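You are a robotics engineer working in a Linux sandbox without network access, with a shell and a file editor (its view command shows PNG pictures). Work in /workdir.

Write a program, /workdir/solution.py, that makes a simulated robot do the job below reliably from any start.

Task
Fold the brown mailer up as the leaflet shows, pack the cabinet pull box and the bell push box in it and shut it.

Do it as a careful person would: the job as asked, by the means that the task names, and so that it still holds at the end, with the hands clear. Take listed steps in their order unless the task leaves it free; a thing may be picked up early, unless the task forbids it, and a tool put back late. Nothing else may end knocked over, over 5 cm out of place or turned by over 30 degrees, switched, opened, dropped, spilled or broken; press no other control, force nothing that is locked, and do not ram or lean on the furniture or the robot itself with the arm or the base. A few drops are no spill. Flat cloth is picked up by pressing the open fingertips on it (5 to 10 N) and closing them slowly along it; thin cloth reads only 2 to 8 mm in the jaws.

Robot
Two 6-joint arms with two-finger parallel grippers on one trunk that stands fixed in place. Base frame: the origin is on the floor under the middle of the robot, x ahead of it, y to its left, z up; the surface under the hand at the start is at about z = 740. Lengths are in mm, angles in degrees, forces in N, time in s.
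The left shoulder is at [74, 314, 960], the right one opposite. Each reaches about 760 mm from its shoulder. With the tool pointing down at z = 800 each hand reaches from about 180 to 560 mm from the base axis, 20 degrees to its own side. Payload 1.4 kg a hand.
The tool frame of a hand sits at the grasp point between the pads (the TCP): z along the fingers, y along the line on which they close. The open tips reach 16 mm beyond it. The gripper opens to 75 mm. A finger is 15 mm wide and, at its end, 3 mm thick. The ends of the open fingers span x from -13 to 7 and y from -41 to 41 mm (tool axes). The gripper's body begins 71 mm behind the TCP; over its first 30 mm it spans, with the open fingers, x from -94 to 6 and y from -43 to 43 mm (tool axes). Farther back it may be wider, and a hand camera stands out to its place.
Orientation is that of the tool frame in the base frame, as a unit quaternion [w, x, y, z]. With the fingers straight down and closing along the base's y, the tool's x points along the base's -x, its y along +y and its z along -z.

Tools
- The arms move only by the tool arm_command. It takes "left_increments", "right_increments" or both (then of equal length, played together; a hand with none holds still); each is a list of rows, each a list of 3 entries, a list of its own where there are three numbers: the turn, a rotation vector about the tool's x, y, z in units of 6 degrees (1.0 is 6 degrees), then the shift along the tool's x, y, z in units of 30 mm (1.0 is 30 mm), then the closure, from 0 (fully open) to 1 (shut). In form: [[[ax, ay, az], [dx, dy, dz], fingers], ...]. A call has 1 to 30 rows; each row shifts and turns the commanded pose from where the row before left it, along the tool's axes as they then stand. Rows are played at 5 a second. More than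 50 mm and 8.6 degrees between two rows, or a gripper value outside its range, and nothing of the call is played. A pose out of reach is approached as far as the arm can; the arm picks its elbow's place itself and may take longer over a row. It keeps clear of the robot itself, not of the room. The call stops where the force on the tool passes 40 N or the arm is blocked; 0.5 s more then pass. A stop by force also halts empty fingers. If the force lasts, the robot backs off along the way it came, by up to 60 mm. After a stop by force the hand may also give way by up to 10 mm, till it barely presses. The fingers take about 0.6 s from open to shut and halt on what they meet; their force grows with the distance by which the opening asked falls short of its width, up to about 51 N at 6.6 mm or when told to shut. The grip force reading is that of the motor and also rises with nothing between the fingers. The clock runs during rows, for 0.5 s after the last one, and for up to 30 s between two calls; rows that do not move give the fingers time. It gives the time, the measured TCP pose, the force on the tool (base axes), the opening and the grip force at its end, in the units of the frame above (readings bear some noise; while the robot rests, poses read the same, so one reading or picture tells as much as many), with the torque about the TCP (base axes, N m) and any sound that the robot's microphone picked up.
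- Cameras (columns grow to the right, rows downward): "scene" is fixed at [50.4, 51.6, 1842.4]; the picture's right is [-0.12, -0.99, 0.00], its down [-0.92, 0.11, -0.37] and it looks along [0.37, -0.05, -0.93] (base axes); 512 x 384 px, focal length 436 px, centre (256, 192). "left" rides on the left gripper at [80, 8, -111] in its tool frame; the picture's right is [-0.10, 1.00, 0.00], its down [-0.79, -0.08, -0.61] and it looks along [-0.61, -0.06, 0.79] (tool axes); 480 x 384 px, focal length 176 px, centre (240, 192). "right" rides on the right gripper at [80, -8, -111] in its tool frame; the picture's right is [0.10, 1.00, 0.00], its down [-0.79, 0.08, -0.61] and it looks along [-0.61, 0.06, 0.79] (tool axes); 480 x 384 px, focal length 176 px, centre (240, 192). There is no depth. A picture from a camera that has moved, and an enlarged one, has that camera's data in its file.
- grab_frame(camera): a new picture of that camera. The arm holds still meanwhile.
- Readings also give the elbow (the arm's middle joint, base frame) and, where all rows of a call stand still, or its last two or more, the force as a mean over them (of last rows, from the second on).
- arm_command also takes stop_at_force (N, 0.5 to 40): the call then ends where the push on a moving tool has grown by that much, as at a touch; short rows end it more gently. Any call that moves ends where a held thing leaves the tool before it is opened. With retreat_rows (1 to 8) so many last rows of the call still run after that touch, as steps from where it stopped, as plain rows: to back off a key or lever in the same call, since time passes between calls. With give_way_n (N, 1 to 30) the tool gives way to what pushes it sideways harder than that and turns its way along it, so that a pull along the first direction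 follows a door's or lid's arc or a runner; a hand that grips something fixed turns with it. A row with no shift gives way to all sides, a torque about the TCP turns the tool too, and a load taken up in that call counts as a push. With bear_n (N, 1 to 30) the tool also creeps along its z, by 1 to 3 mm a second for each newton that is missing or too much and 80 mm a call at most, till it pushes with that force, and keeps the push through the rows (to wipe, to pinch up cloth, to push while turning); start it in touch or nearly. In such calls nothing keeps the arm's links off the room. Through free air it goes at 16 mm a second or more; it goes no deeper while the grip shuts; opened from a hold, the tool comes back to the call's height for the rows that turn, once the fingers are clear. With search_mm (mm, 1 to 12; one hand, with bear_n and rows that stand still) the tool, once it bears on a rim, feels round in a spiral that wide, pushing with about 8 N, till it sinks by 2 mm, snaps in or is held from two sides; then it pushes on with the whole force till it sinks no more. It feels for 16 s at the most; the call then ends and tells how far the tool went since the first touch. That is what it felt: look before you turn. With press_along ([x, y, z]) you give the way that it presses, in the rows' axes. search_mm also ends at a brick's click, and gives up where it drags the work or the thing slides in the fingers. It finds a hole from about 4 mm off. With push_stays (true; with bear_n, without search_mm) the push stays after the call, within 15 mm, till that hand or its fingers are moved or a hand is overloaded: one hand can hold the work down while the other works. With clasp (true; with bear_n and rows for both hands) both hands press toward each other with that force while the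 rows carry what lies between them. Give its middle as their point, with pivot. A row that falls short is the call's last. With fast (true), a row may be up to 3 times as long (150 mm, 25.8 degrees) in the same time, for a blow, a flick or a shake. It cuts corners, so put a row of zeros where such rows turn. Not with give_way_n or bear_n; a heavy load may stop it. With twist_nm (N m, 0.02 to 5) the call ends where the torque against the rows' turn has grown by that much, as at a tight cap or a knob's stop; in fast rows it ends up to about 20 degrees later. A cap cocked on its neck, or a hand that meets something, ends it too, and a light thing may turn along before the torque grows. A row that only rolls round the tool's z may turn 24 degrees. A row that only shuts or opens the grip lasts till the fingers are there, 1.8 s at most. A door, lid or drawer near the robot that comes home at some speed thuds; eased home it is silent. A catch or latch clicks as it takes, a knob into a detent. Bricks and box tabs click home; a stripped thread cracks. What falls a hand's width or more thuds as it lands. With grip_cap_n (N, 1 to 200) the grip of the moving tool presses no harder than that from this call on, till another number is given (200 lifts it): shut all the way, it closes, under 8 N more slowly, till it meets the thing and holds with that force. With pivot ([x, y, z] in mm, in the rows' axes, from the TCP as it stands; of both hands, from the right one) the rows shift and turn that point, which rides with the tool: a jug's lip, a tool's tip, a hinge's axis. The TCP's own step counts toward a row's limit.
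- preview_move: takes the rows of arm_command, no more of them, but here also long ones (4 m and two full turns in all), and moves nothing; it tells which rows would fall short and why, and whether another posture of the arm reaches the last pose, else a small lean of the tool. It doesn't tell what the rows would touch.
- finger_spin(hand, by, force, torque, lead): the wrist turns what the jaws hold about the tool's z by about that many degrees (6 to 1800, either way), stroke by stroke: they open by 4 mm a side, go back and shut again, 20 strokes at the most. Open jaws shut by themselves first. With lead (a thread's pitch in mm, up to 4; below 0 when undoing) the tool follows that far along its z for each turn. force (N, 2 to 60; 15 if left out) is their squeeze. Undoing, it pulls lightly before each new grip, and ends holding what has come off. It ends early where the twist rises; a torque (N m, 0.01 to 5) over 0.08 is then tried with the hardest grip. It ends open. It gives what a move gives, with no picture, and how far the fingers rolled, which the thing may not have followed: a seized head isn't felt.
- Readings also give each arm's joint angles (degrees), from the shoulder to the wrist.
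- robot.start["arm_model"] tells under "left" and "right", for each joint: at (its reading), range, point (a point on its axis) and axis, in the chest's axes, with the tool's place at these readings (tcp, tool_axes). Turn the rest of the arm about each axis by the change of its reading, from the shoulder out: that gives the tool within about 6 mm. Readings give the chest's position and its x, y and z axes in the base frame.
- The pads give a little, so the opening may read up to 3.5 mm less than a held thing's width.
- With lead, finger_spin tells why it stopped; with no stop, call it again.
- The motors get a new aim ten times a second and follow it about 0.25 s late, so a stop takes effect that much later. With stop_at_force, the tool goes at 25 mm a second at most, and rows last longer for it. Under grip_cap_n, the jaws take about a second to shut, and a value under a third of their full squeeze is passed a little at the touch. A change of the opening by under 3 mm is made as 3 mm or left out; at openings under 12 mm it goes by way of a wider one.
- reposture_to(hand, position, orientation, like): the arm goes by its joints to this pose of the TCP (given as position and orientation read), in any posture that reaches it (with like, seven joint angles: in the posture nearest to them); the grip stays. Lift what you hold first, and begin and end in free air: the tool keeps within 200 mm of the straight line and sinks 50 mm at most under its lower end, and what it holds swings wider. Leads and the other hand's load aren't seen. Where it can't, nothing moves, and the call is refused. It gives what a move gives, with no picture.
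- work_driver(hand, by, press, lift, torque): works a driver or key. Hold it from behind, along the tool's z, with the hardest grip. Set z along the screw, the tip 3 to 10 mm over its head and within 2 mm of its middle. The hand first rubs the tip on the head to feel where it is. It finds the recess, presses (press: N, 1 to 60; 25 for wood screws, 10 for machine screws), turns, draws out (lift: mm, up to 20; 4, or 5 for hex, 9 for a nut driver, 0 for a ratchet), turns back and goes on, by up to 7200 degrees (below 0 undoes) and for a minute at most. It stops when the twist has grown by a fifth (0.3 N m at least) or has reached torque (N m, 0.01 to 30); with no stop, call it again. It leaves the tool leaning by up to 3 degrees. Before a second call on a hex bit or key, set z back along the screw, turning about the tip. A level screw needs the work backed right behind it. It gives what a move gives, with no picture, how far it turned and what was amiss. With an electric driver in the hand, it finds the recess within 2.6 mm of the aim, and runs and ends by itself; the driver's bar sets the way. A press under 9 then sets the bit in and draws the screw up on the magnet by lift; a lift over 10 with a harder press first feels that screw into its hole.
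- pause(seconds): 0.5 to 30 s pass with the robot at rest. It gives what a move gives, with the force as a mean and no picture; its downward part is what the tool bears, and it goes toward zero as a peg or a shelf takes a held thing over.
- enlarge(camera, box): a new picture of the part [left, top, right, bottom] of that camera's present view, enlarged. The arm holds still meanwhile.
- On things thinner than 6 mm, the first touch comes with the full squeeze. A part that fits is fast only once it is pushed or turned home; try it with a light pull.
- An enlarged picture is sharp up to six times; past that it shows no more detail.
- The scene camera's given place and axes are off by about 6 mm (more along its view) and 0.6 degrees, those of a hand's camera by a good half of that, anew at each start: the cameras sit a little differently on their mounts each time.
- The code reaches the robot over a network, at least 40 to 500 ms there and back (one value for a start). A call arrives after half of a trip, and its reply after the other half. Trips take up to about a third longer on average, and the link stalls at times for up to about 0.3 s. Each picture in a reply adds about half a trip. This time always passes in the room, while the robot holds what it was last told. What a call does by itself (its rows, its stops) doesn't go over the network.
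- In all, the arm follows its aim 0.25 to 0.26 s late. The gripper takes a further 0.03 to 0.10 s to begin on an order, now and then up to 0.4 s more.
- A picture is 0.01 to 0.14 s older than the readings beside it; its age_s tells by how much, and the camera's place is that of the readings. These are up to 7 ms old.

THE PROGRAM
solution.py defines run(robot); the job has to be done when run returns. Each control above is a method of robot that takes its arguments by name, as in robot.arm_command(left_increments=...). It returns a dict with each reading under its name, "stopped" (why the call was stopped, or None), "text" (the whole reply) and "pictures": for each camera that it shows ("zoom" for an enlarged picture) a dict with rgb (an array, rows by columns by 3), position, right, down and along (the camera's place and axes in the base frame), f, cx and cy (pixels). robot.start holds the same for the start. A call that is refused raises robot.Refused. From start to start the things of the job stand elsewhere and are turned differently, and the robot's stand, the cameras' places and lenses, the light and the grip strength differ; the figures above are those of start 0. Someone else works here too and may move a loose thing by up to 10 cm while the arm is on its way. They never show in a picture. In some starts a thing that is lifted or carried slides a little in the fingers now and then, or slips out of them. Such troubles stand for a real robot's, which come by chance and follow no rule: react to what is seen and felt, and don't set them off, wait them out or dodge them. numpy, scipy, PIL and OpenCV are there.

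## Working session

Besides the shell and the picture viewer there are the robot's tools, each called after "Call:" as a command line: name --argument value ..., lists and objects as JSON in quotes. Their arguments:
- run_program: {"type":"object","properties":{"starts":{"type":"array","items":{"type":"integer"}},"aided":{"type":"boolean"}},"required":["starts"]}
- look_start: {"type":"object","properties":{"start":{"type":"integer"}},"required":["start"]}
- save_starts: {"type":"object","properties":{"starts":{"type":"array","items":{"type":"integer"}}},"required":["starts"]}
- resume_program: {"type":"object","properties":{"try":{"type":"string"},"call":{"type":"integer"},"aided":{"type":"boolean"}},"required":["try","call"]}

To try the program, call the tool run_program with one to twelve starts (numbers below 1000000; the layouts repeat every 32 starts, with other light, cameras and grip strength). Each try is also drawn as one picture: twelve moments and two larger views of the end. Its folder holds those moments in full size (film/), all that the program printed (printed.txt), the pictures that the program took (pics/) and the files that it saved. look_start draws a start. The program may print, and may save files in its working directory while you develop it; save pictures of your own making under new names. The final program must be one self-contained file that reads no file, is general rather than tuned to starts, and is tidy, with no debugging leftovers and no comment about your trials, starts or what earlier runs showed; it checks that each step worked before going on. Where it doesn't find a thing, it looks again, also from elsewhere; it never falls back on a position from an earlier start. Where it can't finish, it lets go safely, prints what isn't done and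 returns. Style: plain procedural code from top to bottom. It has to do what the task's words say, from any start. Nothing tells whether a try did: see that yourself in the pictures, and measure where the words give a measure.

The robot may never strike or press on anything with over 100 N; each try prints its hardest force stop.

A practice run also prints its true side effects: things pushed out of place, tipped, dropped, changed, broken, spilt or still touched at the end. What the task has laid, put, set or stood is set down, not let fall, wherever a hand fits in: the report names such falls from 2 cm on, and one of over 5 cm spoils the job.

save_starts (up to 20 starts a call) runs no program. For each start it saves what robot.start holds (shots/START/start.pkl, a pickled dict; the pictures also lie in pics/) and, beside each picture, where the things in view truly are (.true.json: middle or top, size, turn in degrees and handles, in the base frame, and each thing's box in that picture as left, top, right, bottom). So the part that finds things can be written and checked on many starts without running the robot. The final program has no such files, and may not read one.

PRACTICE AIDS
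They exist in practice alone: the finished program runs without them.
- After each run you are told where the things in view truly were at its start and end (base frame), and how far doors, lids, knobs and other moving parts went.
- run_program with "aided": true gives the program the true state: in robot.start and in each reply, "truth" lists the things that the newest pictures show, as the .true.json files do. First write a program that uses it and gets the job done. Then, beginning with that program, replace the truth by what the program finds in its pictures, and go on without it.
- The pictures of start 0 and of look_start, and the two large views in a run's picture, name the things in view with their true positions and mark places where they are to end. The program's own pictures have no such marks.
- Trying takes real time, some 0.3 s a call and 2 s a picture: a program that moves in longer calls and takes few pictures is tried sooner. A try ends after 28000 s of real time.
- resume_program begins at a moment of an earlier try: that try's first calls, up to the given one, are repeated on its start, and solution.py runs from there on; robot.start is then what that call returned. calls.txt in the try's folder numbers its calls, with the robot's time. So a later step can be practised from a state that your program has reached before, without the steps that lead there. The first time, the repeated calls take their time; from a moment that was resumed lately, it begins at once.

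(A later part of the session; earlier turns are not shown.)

```bash
cd /workdir && awk '/make room for the flap/,0' runs/059_start112/trace.txt | cut -c1-200
```

```text
[make room for the flap @637 t=1236 cpu=42]
    . pinch l tip=-95,-17,52 err=-0,1,-0 F=-3,3,1 g=9 432,18,742,-89,0 LW=-4
  >> right hand out of reach, approached as far as the arm can: row 18 (row 18: the arm would meet the other arm; short by 13.0 mm and 3.0 degrees)
    . slid r tip=13,3,23 err=3,8,2 F=-8,-3,6 g=0 432,18,741,-89,0 
   item cabinet pull box [463.  -1. 754.] 0.52 1
    cabi true [469.  -1. 753.] 92.0 0 in box [ 5. 36. 12.] err [-6. -0.  0.] -2
    bell true [421.  -1. 753.] 92.0 0 in box [  6. -12.  12.] err [-3. -1.  0.] 0
look #108 0.80 433,5,-90 
[shut the lid @667 t=1291 cpu=43]
    . pinch r tip=54,-61,42 err=-1,0,-0 F=-0,-0,5 g=2 435,18,741,-88,0 
    . lean r tip=58,-65,39 err=3,-4,-3 F=1,-2,15 g=2 442,21,742,-90,0 
look #111 0.72 441,10,-92 LW=-3
    . pinch l tip=-63,63,138 err=-6,2,4 F=-6,4,2 g=6 442,19,741,-91,0 LW=172
look #113 0.81 447,0,-90 LW=173  ## TRUE 445,16,742,-89,0 d=4 
    . pinch r tip=66,62,206 err=1,-1,-1 F=-6,0,0 g=2 446,14,742,-88,0 LW=172
    . flap r tip=67,40,188 err=2,-2,1 F=0,-3,3 g=2 446,14,742,-88,0 flap=84 LW=172
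    . pinch r tip=64,56,134 err=7,-5,-0 F=-9,-4,2 g=6 445,13,742,-89,0 flap=47 LW=172 RW=172
look #115 0.82 446,-1,-90 flap=47 LW=173 RW=100
    . tipped l tip=-58,1,102 err=-1,-4,-2 F=-0,4,8 g=5 447,2,741,-86,0 flap=47 LW=172 lid=54 RW=100
look #117 0.80 452,-16,-87 flap=46 LW=103 lid=28 RW=97
[shut the lid @752 t=1449 cpu=47]
    . tuck (48, 72) r tip=7,-45,140 err=2,-3,-5 F=2,2,2 g=37 451,-4,741,-85,0 flap=66 LW=103 lid=54 RW=100
    . tuck (50, 88) r tip=9,-44,126 err=4,-5,-7 F=-8,-3,0 g=37 451,-4,741,-85,0 flap=81 LW=103 lid=58 RW=100
    . tuck (52, 103) r tip=8,-33,123 err=3,1,-1 F=-6,-3,1 g=37 451,-4,741,-85,0 flap=112 LW=103 lid=58 RW=100
    . tuck (55, 115) r tip=12,-29,114 err=7,1,-2 F=-8,-5,1 g=37 455,-6,741,-82,0 flap=115 LW=103 lid=62 RW=100
    . tuck (62, 115) r tip=8,-33,102 err=3,0,-1 F=-2,-2,2 g=37 455,-6,741,-82,0 flap=115 LW=103 lid=68 RW=100
    . tuck (69, 112) r tip=4,-34,92 err=-1,3,2 F=-0,1,1 g=37 455,-6,741,-82,0 flap=115 LW=103 lid=70 RW=100
    . home r tip=9,-63,64 err=4,-0,3 F=-2,-0,16 g=75 455,-1,741,-83,0 flap=96 LW=103 lid=84 RW=101
look #120 0.75 456,-15,-85 flap=90 LW=103 lid=92 RW=98  ## TRUE 455,-1,741,-83,0 d=3 lid:83 flap:96
DONE
```

```bash
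cd /workdir && for d in runs/056_* runs/057_* runs/058_* runs/059_*; do r=$(awk '/pack the cabinet/,0' $d/trace.txt | grep "cabi true" | grep -o "in box.*" | grep -v "\[ *-\?[0-9]\{3\}" | head -3 | tr -s ' ' | tr '\n' ';'); [ -n "$r" ] && echo "${d#runs/} $r $(grep "down l" $d/trace.txt | tail -1 | grep -o "tip=.*g=[0-9]*")"; done; echo; grep -H "home r" runs/05[689]_*/trace.txt | cut -c6-140; echo; grep -c "has been moved" runs/05[789]_*/trace.txt | grep -v ":0"; grep -h -B3 "has been moved" runs/05[89]_*/trace.txt | grep "^\[\|HITCH\|glance" | cut -c1-100
```

```text
056_start1 in box [ 6. 33. 12.] err [ 2. -3. 0.] -1;in box [ 3. 32. 12.] err [ 2. -3. 0.] -1; tip=5,28,26 err=1,-4,7 F=-2,2,5 g=44
057_start44 in box [ 5. 36. 12.] err [3. 5. 0.] 2;in box [ 7. 68. 12.] err [-31. 14. 0.] 5;in box [ 3. 58. 12.] err [-55. 16. 0.] 8; tip=7,28,25 err=3,-4,6 F=-1,2,7 g=44
057_start49 in box [ 3. 36. 12.] err [2. 2. 0.] 0;in box [ 5. 78. 12.] err [-41. 7. 0.] 2;in box [ 4. 59. 12.] err [-68. 6. 0.] 2; tip=4,31,25 err=-0,-1,7 F=-2,2,5 g=44
058_start69 in box [ 8. 34. 12.] err [2. 4. 0.] 0;in box [-0. 60. 12.] err [-24. 0. 0.] 0;in box [-0. 62. 12.] err [-52. -4. 0.] -2; tip=8,30,25 err=4,-2,6 F=-0,1,8 g=44
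058_start70 in box [ 9. 33. 12.] err [4. 1. 0.] -2;in box [ 0. 60. 12.] err [-23. -3. 0.] -3;in box [-1. 51. 12.] err [-40. -8. 0.] -4; tip=8,29,27 err=4,-3,8 F=-2,4,8 g=45
058_start73 in box [ 6. 33. 12.] err [-0. 2. 0.] 1;in box [-1. 71. 12.] err [-39. -1. 0.] -8;in box [-8. 95. 12.] err [-97. -19. 0.] -12; tip=6,30,27 err=2,-2,8 F=-3,2,7 g=44
058_start76 in box [ 6. 33. 12.] err [4. 3. 0.] 0;in box [-1. 57. 12.] err [-21. 1. 0.] 1;in box [-1. 61. 12.] err [-50. -0. 0.] 1; tip=6,30,27 err=2,-2,8 F=-0,1,6 g=44
058_start81 in box [ 8. 36. 12.] err [1. 2. 0.] -1;in box [-4. 64. 12.] err [-30. -3. 0.] -5;in box [-2. 58. 12.] err [-55. -8. 0.] -8; tip=6,31,27 err=2,-1,9 F=-1,2,4 g=44
058_start83 in box [ 2. 32. 12.] err [1. 4. 0.] 2;in box [-5. 60. 12.] err [-26. 1. 0.] 2;in box [-4. 60. 12.] err [-54. -1. 0.] 4; tip=3,30,27 err=-1,-2,8 F=-0,0,6 g=44
058_start91 in box [ 5. 34. 12.] err [3. 6. 0.] 2;in box [-1. 60. 12.] err [-25. 2. 0.] 1;in box [-1. 59. 12.] err [-52. -2. 0.] 2; tip=7,29,25 err=3,-3,6 F=-1,1,8 g=44
058_start94 in box [ 9. 32. 12.] err [3. 2. 0.] 0;in box [ 5. 60. 12.] err [-24. 1. 0.] -2;in box [ 5. 61. 12.] err [-53. -2. 0.] -4; tip=6,29,25 err=2,-3,6 F=0,-1,7 g=44
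058_start95 in box [ 6. 33. 12.] err [2. 4. 0.] -1;in box [-12. 82. 12.] err [-46. -13. 0.] -7; tip=3,30,25 err=-1,-2,7 F=-1,0,9 g=44
059_start112 in box [10. 35. 12.] err [ 0. -1. 0.] -2;in box [ 5. 36. 12.] err [-6. -0. 0.] -2; tip=7,29,26 err=3,-3,8 F=0,-1,7 g=44
059_start115 in box [ 5. 33. 12.] err [0. 6. 0.] 2;in box [ 3. 36. 12.] err [-0. 3. 0.] 1; tip=6,29,28 err=2,-3,9 F=-1,1,6 g=44
059_start125 in box [ 6. 36. 12.] err [1. 4. 0.] 2;in box [ 3. 36. 12.] err [-4. 7. 0.] 3; tip=6,30,25 err=2,-2,6 F=0,1,5 g=44
059_start98 in box [ 5. 33. 12.] err [2. 6. 0.] 2;in box [ 4. 35. 12.] err [-7. 4. 0.] 1;in box [ 5. 35. 12.] err [-6. 2. 0.] 0; tip=4,30,25 err=0,-2,6 F=-0,0,9 g=44
059_start99 in box [ 4. 29. 12.] err [2. 6. 0.] 3;in box [ 2. 34. 12.] err [-6. 6. 0.] 2; tip=5,29,26 err=1,-3,7 F=-1,1,7 g=44

056_start1/trace.txt:    . home r tip=11,-61,68 err=6,1,6 F=-4,-2,16 g=75 441,0,741,-86,0 flap=95 LW=103 lid=84 RW=100
056_start1/trace.txt:    . home r tip=7,-58,75 err=2,5,13 F=0,-2,19 g=74 386,-2,741,-83,0 LW=103 RW=100
058_start70/trace.txt:    . home r tip=10,-66,55 err=5,-4,-6 F=1,1,12 g=75 449,-1,741,-86,0 LW=103 lid=91 RI=98 RT=81 RW=99
058_start91/trace.txt:    . home r tip=12,-66,55 err=7,-3,-6 F=0,1,14 g=74 446,-23,741,-86,0 LW=103 lid=91 RI=98 RT=82 RW=102
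059_start112/trace.txt:    . home r tip=9,-63,64 err=4,-0,3 F=-2,-0,16 g=75 455,-1,741,-83,0 flap=96 LW=103 lid=84 RW=101
059_start115/trace.txt:    . home r tip=6,-62,64 err=1,-0,2 F=-2,-1,15 g=75 450,-16,741,-86,0 flap=95 LW=103 lid=84 RI=99 RT=81 RW=104
059_start115/trace.txt:    . home r tip=8,-68,54 err=3,-6,-7 F=-0,0,15 g=75 450,-16,741,-86,0 LW=103 lid=91 RI=99 RT=81 RW=102
059_start125/trace.txt:    . home r tip=10,-67,54 err=5,-5,-7 F=-1,0,11 g=75 451,-26,741,-87,0 LW=103 lid=91 RW=100
059_start98/trace.txt:    . home r tip=11,-69,56 err=6,-7,-6 F=-2,-0,14 g=75 441,-18,741,-85,0 LW=103 lid=91 RW=102
059_start99/trace.txt:    . home r tip=9,-65,54 err=4,-3,-7 F=-0,0,12 g=75 455,-29,741,-84,0 LW=103 lid=91 RW=103

runs/058_start73/trace.txt:1
runs/058_start76/trace.txt:1
   HITCH the bell push box has been moved
   HITCH the bell push box has been moved
```

```bash
cd /workdir && awk '/roll the right side in/,/roll the left side in/' runs/059_start115/trace.txt | cut -c1-175 | head -75
```

```text
[roll the right side in @612 t=1141 cpu=45]
    . pinch r tip=56,-63,42 err=1,-0,0 F=0,0,1 g=2 431,1,742,-90,0 back=58 front=87.9 LBE=98 LFE=99 LO=32 RBE=99 RFE=100 RO=32
    . lean r tip=60,-62,40 err=5,2,-2 F=2,-1,16 g=2 438,46,742,-107,0 back=59 front=87.1 LBE=98 LFE=99 LO=31 RBE=99 RFE=100 RO=31
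look #124 0.78 435,50,-107 back=60 front=86.9 LBE=98 LFE=98 LI=3 LO=30 LW=-3 RBE=99 RFE=100 RO=31
    . pinch l tip=-89,46,45 err=0,2,0 F=-0,-0,1 g=2 438,44,742,-107,0 back=59 front=86.7 LBE=98 LFE=99 LO=31 RBE=99 RFE=100
    . upright l tip=-97,22,24 err=-2,-2,-6 F=-4,-0,17 g=2 438,44,742,-107,0 back=88.2 front=86.7 LFE=99 LO=31 RBE=99 RFE=100
    . roll [37.  2.  2.] r tip=192,-21,78 err=-1,1,5 F=-1,-1,-4 g=31 438,44,742,-107,0 back=88.4 front=86.7 LFE=99 LO=31 RFE=100 RO=42
    . roll [62.  4.  3.] r tip=149,-20,109 err=-2,2,4 F=-1,-2,-4 g=49 438,45,742,-107,0 back=88.4 LFE=99 LO=31 RFE=100 RI=3 RO=65 RT=4
    . roll [80.  5.  4.] r tip=112,-20,115 err=-2,2,2 F=-3,-3,2 g=64 437,45,742,-108,0 LFE=99 LO=31 RBE=99 RFE=100 RI=4 RO=82 RT=5
    . roll [90. 14.  9.] r tip=83,-25,105 err=-1,-3,-5 F=-3,-3,3 g=70 430,56,742,-114,0 LBE=96 LFE=99 LO=31 RBE=99 RFE=100 RI=5 RT=7
    . roll [90. 42.  8.] r tip=75,-23,86 err=8,-1,-13 F=-5,-8,6 g=74 430,67,742,-118,0 back=89.2 LBE=100 LFE=99 LO=31 RBE=100 RFE=100 RI=8 RT=11 RW=-6
    . roll [90. 72.  8.] r tip=66,-19,71 err=11,3,-7 F=-7,-11,8 g=74 437,81,741,-117,0 back=89.5 LBE=103 LFE=99 LO=31 RBE=101 RFE=100 RW=-5
    . roll [89. 97. 14.] r tip=92,-24,25 err=38,-2,-30 F=-4,-7,2 g=58 441,84,742,-116,0 back=89.6 LBE=103 LFE=99 LO=31 RBE=99 RFE=100 RO=68
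    . roll [88. 98. 38.] r tip=116,-24,11 err=56,-1,-27 F=-6,-12,5 g=45 442,86,742,-116,0 back=89.7 LBE=104 LFE=99 LO=31 RBE=99 RFE=100 RO=68
    . roll [87. 97. 56.] r tip=133,-20,13 err=64,2,-15 F=-8,-15,6 g=35 442,89,742,-116,0 back=89.7 front=86.7 LBE=104 LFE=99 LO=31 RBE=99 RO=69
    . roll [87. 95. 68.] r tip=133,-20,19 err=56,2,-8 F=-8,-17,3 g=25 447,102,742,-115,0 back=89.8 front=86.7 LBE=106 LFE=100 LO=31 RBE=99 RO=69
    . squeeze r tip=121,-13,12 err=26,6,-1 F=0,-1,1 g=0 447,104,742,-115,0 back=89.8 LBE=107 LFE=100 LO=31 RBE=99 RFE=100 RO=76 RT=3
   HITCH the right side won't close
look #127 0.73 461,167,-117 back=70 front=87.0 LBE=98 LFE=100 LI=4 LO=29 RBE=99 RFE=101 RO=48
[roll the right side in @666 t=1231 cpu=58]
    . pinch r tip=55,-63,41 err=0,0,-1 F=1,1,0 g=2 465,161,742,-117,0 back=69 front=86.5 LBE=98 LFE=98 LO=29 RBE=99 RFE=100 RO=48
look #130 0.76 430,54,-107 back=69 front=86.6 LBE=99 LFE=98 LI=3 LO=28 RBE=99 RFE=99 RO=47
    . pinch l tip=-55,-62,42 err=-0,2,-0 F=-3,0,-0 g=2 434,48,742,-108,0 back=68 front=86.1 LBE=97 LFE=98 LO=29 RBE=99 RFE=100 RO=47
    . lean l tip=-57,-64,39 err=-2,-1,-3 F=-2,1,14 g=2 434,49,742,-108,0 back=68 front=86.1 LBE=97 LFE=98 LO=29 RBE=99 RFE=100 RO=47
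look #133 0.77 431,56,-107 back=69 front=85.9 LBE=99 LFE=98 LI=3 LO=28 RBE=98 RFE=98 RO=47
    . pinch l tip=-88,40,42 err=1,3,0 F=-0,0,4 g=2 435,48,742,-107,0 back=68 front=86.1 LBE=98 LFE=98 LO=29 RBE=99 RFE=100
    . upright l tip=-95,23,26 err=-0,-1,-5 F=-8,1,20 g=2 435,48,742,-107,0 back=87.9 front=86.1 LFE=98 LO=29 RBE=99 RFE=100
    . roll [53.  2.  2.] r tip=167,-22,101 err=-3,-0,5 F=-0,-0,-5 g=33 435,48,742,-108,0 back=88.1 LFE=98 LO=29 RFE=100 RO=58
    . roll [62.  4.  3.] r tip=149,-23,112 err=-2,-1,7 F=-3,-2,3 g=49 435,49,742,-108,0 back=88.2 LFE=98 LO=29 RFE=100 RO=68
    . roll [80.  5.  4.] r tip=114,-25,113 err=-0,-3,0 F=-2,-3,2 g=64 434,50,742,-109,0 LFE=98 LO=29 RBE=99 RFE=100 RO=83
    . roll [90. 14.  9.] r tip=85,-29,104 err=1,-7,-6 F=-4,-4,3 g=71 428,60,742,-115,0 back=88.6 LBE=96 LFE=98 LO=29 RBE=99 RFE=100 RI=4 RT=6
    . roll [90. 42.  8.] r tip=79,-28,79 err=13,-6,-20 F=-5,-6,3 g=74 429,72,742,-120,0 back=89.3 LBE=101 LFE=98 LO=29 RBE=99 RFE=100 RI=4 RT=5 RW=-3
    . roll [90. 72.  8.] r tip=69,-21,71 err=14,1,-8 F=-7,-11,9 g=74 436,82,741,-118,0 back=89.8 LBE=102 LFE=98 LO=29 RBE=99 RFE=100 RW=-3
    . roll [89. 97. 14.] r tip=95,-21,25 err=41,1,-31 F=-5,-8,3 g=56 439,86,742,-117,0 back=89.9 LBE=103 LFE=98 LO=29 RBE=99 RFE=100 RO=68
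    . roll [88. 98. 38.] r tip=120,-25,9 err=60,-3,-29 F=-7,-12,5 g=46 440,88,742,-117,0 back=89.9 LBE=104 LFE=98 LO=29 RBE=99 RFE=100 RO=68
    . roll [87. 97. 56.] r tip=135,-30,7 err=65,-8,-21 F=-8,-14,4 g=34 442,95,742,-118,0 back=90.0 front=86.1 LBE=105 LFE=98 LO=29 RBE=99 RO=69
    . roll [87. 95. 68.] r tip=138,-30,13 err=61,-8,-13 F=-9,-17,4 g=25 446,104,742,-116,0 back=90.1 front=86.1 LBE=106 LFE=99 LO=29 RBE=99 RO=69
    . squeeze r tip=120,-19,2 err=25,-1,-11 F=2,1,-2 g=0 447,105,741,-116,0 back=90.1 LBE=107 LFE=99 LO=29 RBE=99 RFE=100 RO=78
   HITCH the right side won't close
look #136 0.74 471,179,-118 back=72 front=86.3 LBE=98 LFE=100 LI=4 LO=28 RBE=99 RFE=102 RI=3 RO=49
[roll the right side in @735 t=1354 cpu=70]
    . pinch l tip=-55,-64,41 err=0,1,-0 F=0,-0,3 g=2 478,172,742,-118,0 back=71 front=85.9 LBE=97 LFE=98 LO=28 RBE=99 RFE=99 RO=50
    . lean l tip=-60,-58,40 err=-5,6,-2 F=-3,4,16 g=2 443,52,742,-107,0 back=67 front=84.7 LBE=97 LFE=98 LO=28 RBE=99 RFE=99 RO=49
look #139 0.76 444,57,-107 back=67 front=85.6 LBE=98 LFE=98 LI=3 LO=27 RBE=98 RFE=99 RO=48
    . pinch l tip=-90,39,41 err=-0,0,-1 F=-3,1,2 g=2 447,51,742,-107,0 back=67 front=85.4 LBE=97 LFE=98 LO=28 RBE=99 RFE=99
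    . upright l tip=-96,21,23 err=-1,-3,-7 F=-6,1,18 g=2 447,51,742,-107,0 back=88.4 front=85.4 LFE=98 LO=28 RBE=99 RFE=99
    . roll [54.  2.  2.] r tip=165,-22,104 err=-3,-0,6 F=-1,-1,-5 g=33 448,51,742,-107,0 back=88.5 LFE=98 LO=28 RFE=99 RO=59
    . roll [62.  4.  3.] r tip=149,-23,110 err=-2,-1,4 F=-4,-2,3 g=50 447,51,742,-108,0 back=88.5 LFE=98 LO=28 RFE=99 RO=67
    . roll [80.  5.  4.] r tip=113,-24,115 err=-1,-2,2 F=-4,-2,2 g=64 447,51,742,-108,0 LFE=98 LO=28 RBE=99 RFE=99 RO=83
    . roll [90. 14.  9.] r tip=85,-28,105 err=1,-6,-5 F=-3,-4,3 g=71 440,62,742,-114,0 back=88.7 LBE=96 LFE=98 LO=28 RBE=99 RFE=99 RI=4 RT=6
    . roll [90. 42.  8.] r tip=79,-27,79 err=12,-5,-20 F=-5,-7,4 g=74 439,73,742,-119,0 back=88.9 LBE=101 LFE=100 LO=28 RBE=99 RFE=99 RI=5 RT=9 RW=-4
    . roll [90. 72.  8.] r tip=67,-22,71 err=13,-0,-8 F=-9,-11,9 g=74 446,86,741,-117,0 back=89.1 LBE=102 LFE=102 LO=28 RBE=100 RFE=99 RT=3 RW=-4
    . roll [89. 97. 14.] r tip=93,-24,24 err=39,-2,-31 F=-4,-7,4 g=57 450,89,741,-116,0 back=89.2 LBE=102 LFE=102 LO=28 RBE=99 RFE=99 RO=69
    . roll [88. 98. 38.] r tip=117,-24,10 err=57,-2,-28 F=-7,-11,5 g=45 451,91,741,-116,0 back=89.2 LBE=103 LFE=102 LO=28 RBE=99 RFE=99 RO=68
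    . roll [87. 97. 56.] r tip=132,-23,10 err=63,-1,-18 F=-8,-14,5 g=33 453,95,741,-115,0 back=89.3 LBE=103 LFE=102 LO=28 RBE=99 RFE=99 RO=70
    . roll [87. 95. 68.] r tip=136,-23,15 err=58,-1,-11 F=-10,-17,4 g=26 457,105,742,-114,0 back=89.5 front=86.1 LBE=105 LFE=104 LO=28 RBE=99 RO=70
    . squeeze r tip=120,-18,2 err=25,0,-11 F=3,0,-2 g=0 458,105,741,-114,0 back=89.6 LBE=105 LFE=104 LO=28 RBE=99 RFE=99 RO=78
   HITCH the right side won't close
look #142 0.75 465,154,-116 back=73 front=86.4 LBE=99 LFE=100 LI=4 LO=27 RBE=99 RFE=102 RI=3 RO=49
[roll the right side in @784 t=1448 cpu=78]
    . pinch l tip=-55,-62,43 err=-0,2,1 F=-2,0,0 g=2 472,147,742,-117,0 back=72 front=86.0 LBE=98 LFE=98 LO=27 RBE=99 RFE=99 RO=50
    . lean l tip=-61,-59,40 err=-6,4,-2 F=-4,2,16 g=2 442,55,742,-107,0 back=67 front=84.8 LBE=97 LFE=98 LO=27 RBE=99 RFE=99 RO=49
look #145 0.76 440,62,-107 back=67 front=86.2 LBE=98 LFE=99 LI=3 LO=26 RBE=98 RFE=98 RO=48
    . pinch l tip=-88,37,40 err=1,-1,-2 F=5,-2,-0 g=2 443,55,742,-107,0 back=67 front=86.1 LBE=98 LFE=98 LO=27 RBE=99 RFE=99
    . upright l tip=-95,20,22 err=-0,-4,-9 F=-2,-1,21 g=2 443,55,742,-107,0 back=87.4 front=86.1 LFE=98 LO=27 RBE=99 RFE=99
    . roll [54.  2.  2.] r tip=164,-22,103 err=-4,-0,6 F=-1,-1,-4 g=33 443,55,742,-107,0 back=87.4 LFE=99 LO=27 RFE=99 RO=59
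    . roll [62.  4.  3.] r tip=149,-23,109 err=-2,-1,4 F=-3,-2,3 g=49 443,55,742,-107,0 back=87.4 LFE=99 LO=27 RFE=99 RO=67
    . roll [80.  5.  4.] r tip=113,-23,115 err=-1,-1,2 F=-3,-2,2 g=65 443,55,742,-107,0 LFE=99 LO=27 RBE=99 RFE=99 RO=84
    . roll [90. 14.  9.] r tip=85,-26,105 err=0,-4,-5 F=-4,-5,4 g=73 443,55,742,-107,0 back=87.4 LFE=99 LO=27 RBE=99 RFE=99 RI=11 RT=13
    . roll [90. 42.  8.] r tip=68,-27,93 err=2,-5,-5 F=-3,-4,4 g=73 443,56,742,-108,0 back=87.4 LFE=99 LO=27 RBE=99 RFE=99 RI=13 RT=40
    . roll [90. 72.  8.] r tip=59,-27,71 err=4,-5,-8 F=-2,-1,4 g=73 443,56,742,-108,0 front=86.2 LFE=99 LO=27 RBE=99 RFE=99 RI=12 RT=76
    . roll [89. 97. 14.] r tip=59,-26,49 err=5,-4,-6 F=-2,-1,4 g=58 443,56,741,-108,0 front=86.2 LFE=99 LO=27 RBE=98 RFE=97 RI=32
    . roll [88. 98. 38.] r tip=67,-24,31 err=7,-2,-7 F=-2,-2,3 g=45 443,56,741,-108,0 front=86.2 LFE=99 LO=27 RI=48 RT=98
    . roll [87. 97. 56.] r tip=70,-23,26 err=1,-1,-2 F=-3,-3,4 g=34 443,56,742,-108,0 front=86.2 LFE=99 LO=27 RI=56 RT=98
    . roll [87. 95. 68.] r tip=74,-23,25 err=-3,-1,-2 F=-4,-5,-0 g=26 443,56,742,-108,0 front=86.2 LFE=99 LO=27 RI=62 RT=98
```

```bash
cd /workdir; wc -l dev/*.py; cat b.sh d.sh
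```

```text
    15 dev/aid.py
   230 dev/arm.py
    85 dev/base.py
    20 dev/cal2.py
    41 dev/calstudy.py
    24 dev/check.py
   158 dev/clear.py
   114 dev/dbg.py
    18 dev/e1.py
    62 dev/e10.py
    18 dev/e11.py
    27 dev/e12.py
    22 dev/e13.py
    15 dev/e14.py
    23 dev/e15.py
    20 dev/e16.py
    28 dev/e17.py
    30 dev/e18.py
    12 dev/e19.py
    23 dev/e2.py
     5 dev/e20.py
    13 dev/e21.py
    17 dev/e22.py
    13 dev/e23.py
    11 dev/e24.py
     9 dev/e25.py
    19 dev/e3.py
    30 dev/e4.py
    11 dev/e5.py
    36 dev/e6.py
    30 dev/e7.py
    42 dev/e8.py
    38 dev/e9.py
    48 dev/flatfit.py
    27 dev/fric.py
   967 dev/job.py
   873 dev/job_054.py
   855 dev/job_056.py
   906 dev/job_057.py
   930 dev/job_058.py
   482 dev/job_old.py
    30 dev/lib.py
   107 dev/model.py
    67 dev/motion.py
   402 dev/sight.py
   366 dev/sight_056.py
   369 dev/sight_057.py
   395 dev/sight_058.py
  8083 total
#!/bin/bash
# b.sh "stop prefixes, comma separated" [run:call ...]
cd /workdir/dev; cat base.py model.py arm.py clear.py sight.py job.py dbg.py e25.py > ../solution.py
python3 - "$@" >> ../solution.py <<'P'
import sys,base64,glob
a=sys.argv[1:]
if a and a[0]: print('STOP =',tuple(a[0].split(',')))
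if a[1:]: print('RESUME =',[base64.b64encode(open(sorted(glob.glob('/workdir/runs/'+x.split(':')[0]+'*'))[-1]+'/mark_'+x.split(':')[1]+'.pkl','rb').read()).decode() for x in a[1:]])
P
python3 -m py_compile ../solution.py
#!/bin/bash
f(){ python3 dry.py $1 -v 2>&1 | grep -v "'ease'\|^\[ [a-fl-z]\|shut_lid'\] {'[lr]:\(lid\|flap\)\|clamp_wing.*wing': -\?[012]}\|^DONE\|right front ear': 0}" > /tmp/d$1.txt; }
export -f f; echo $@ | tr ' ' '\n' | xargs -P2 -I{} bash -c 'f {}'
for s in $@; do echo "== $s"; cat /tmp/d$s.txt; done
```

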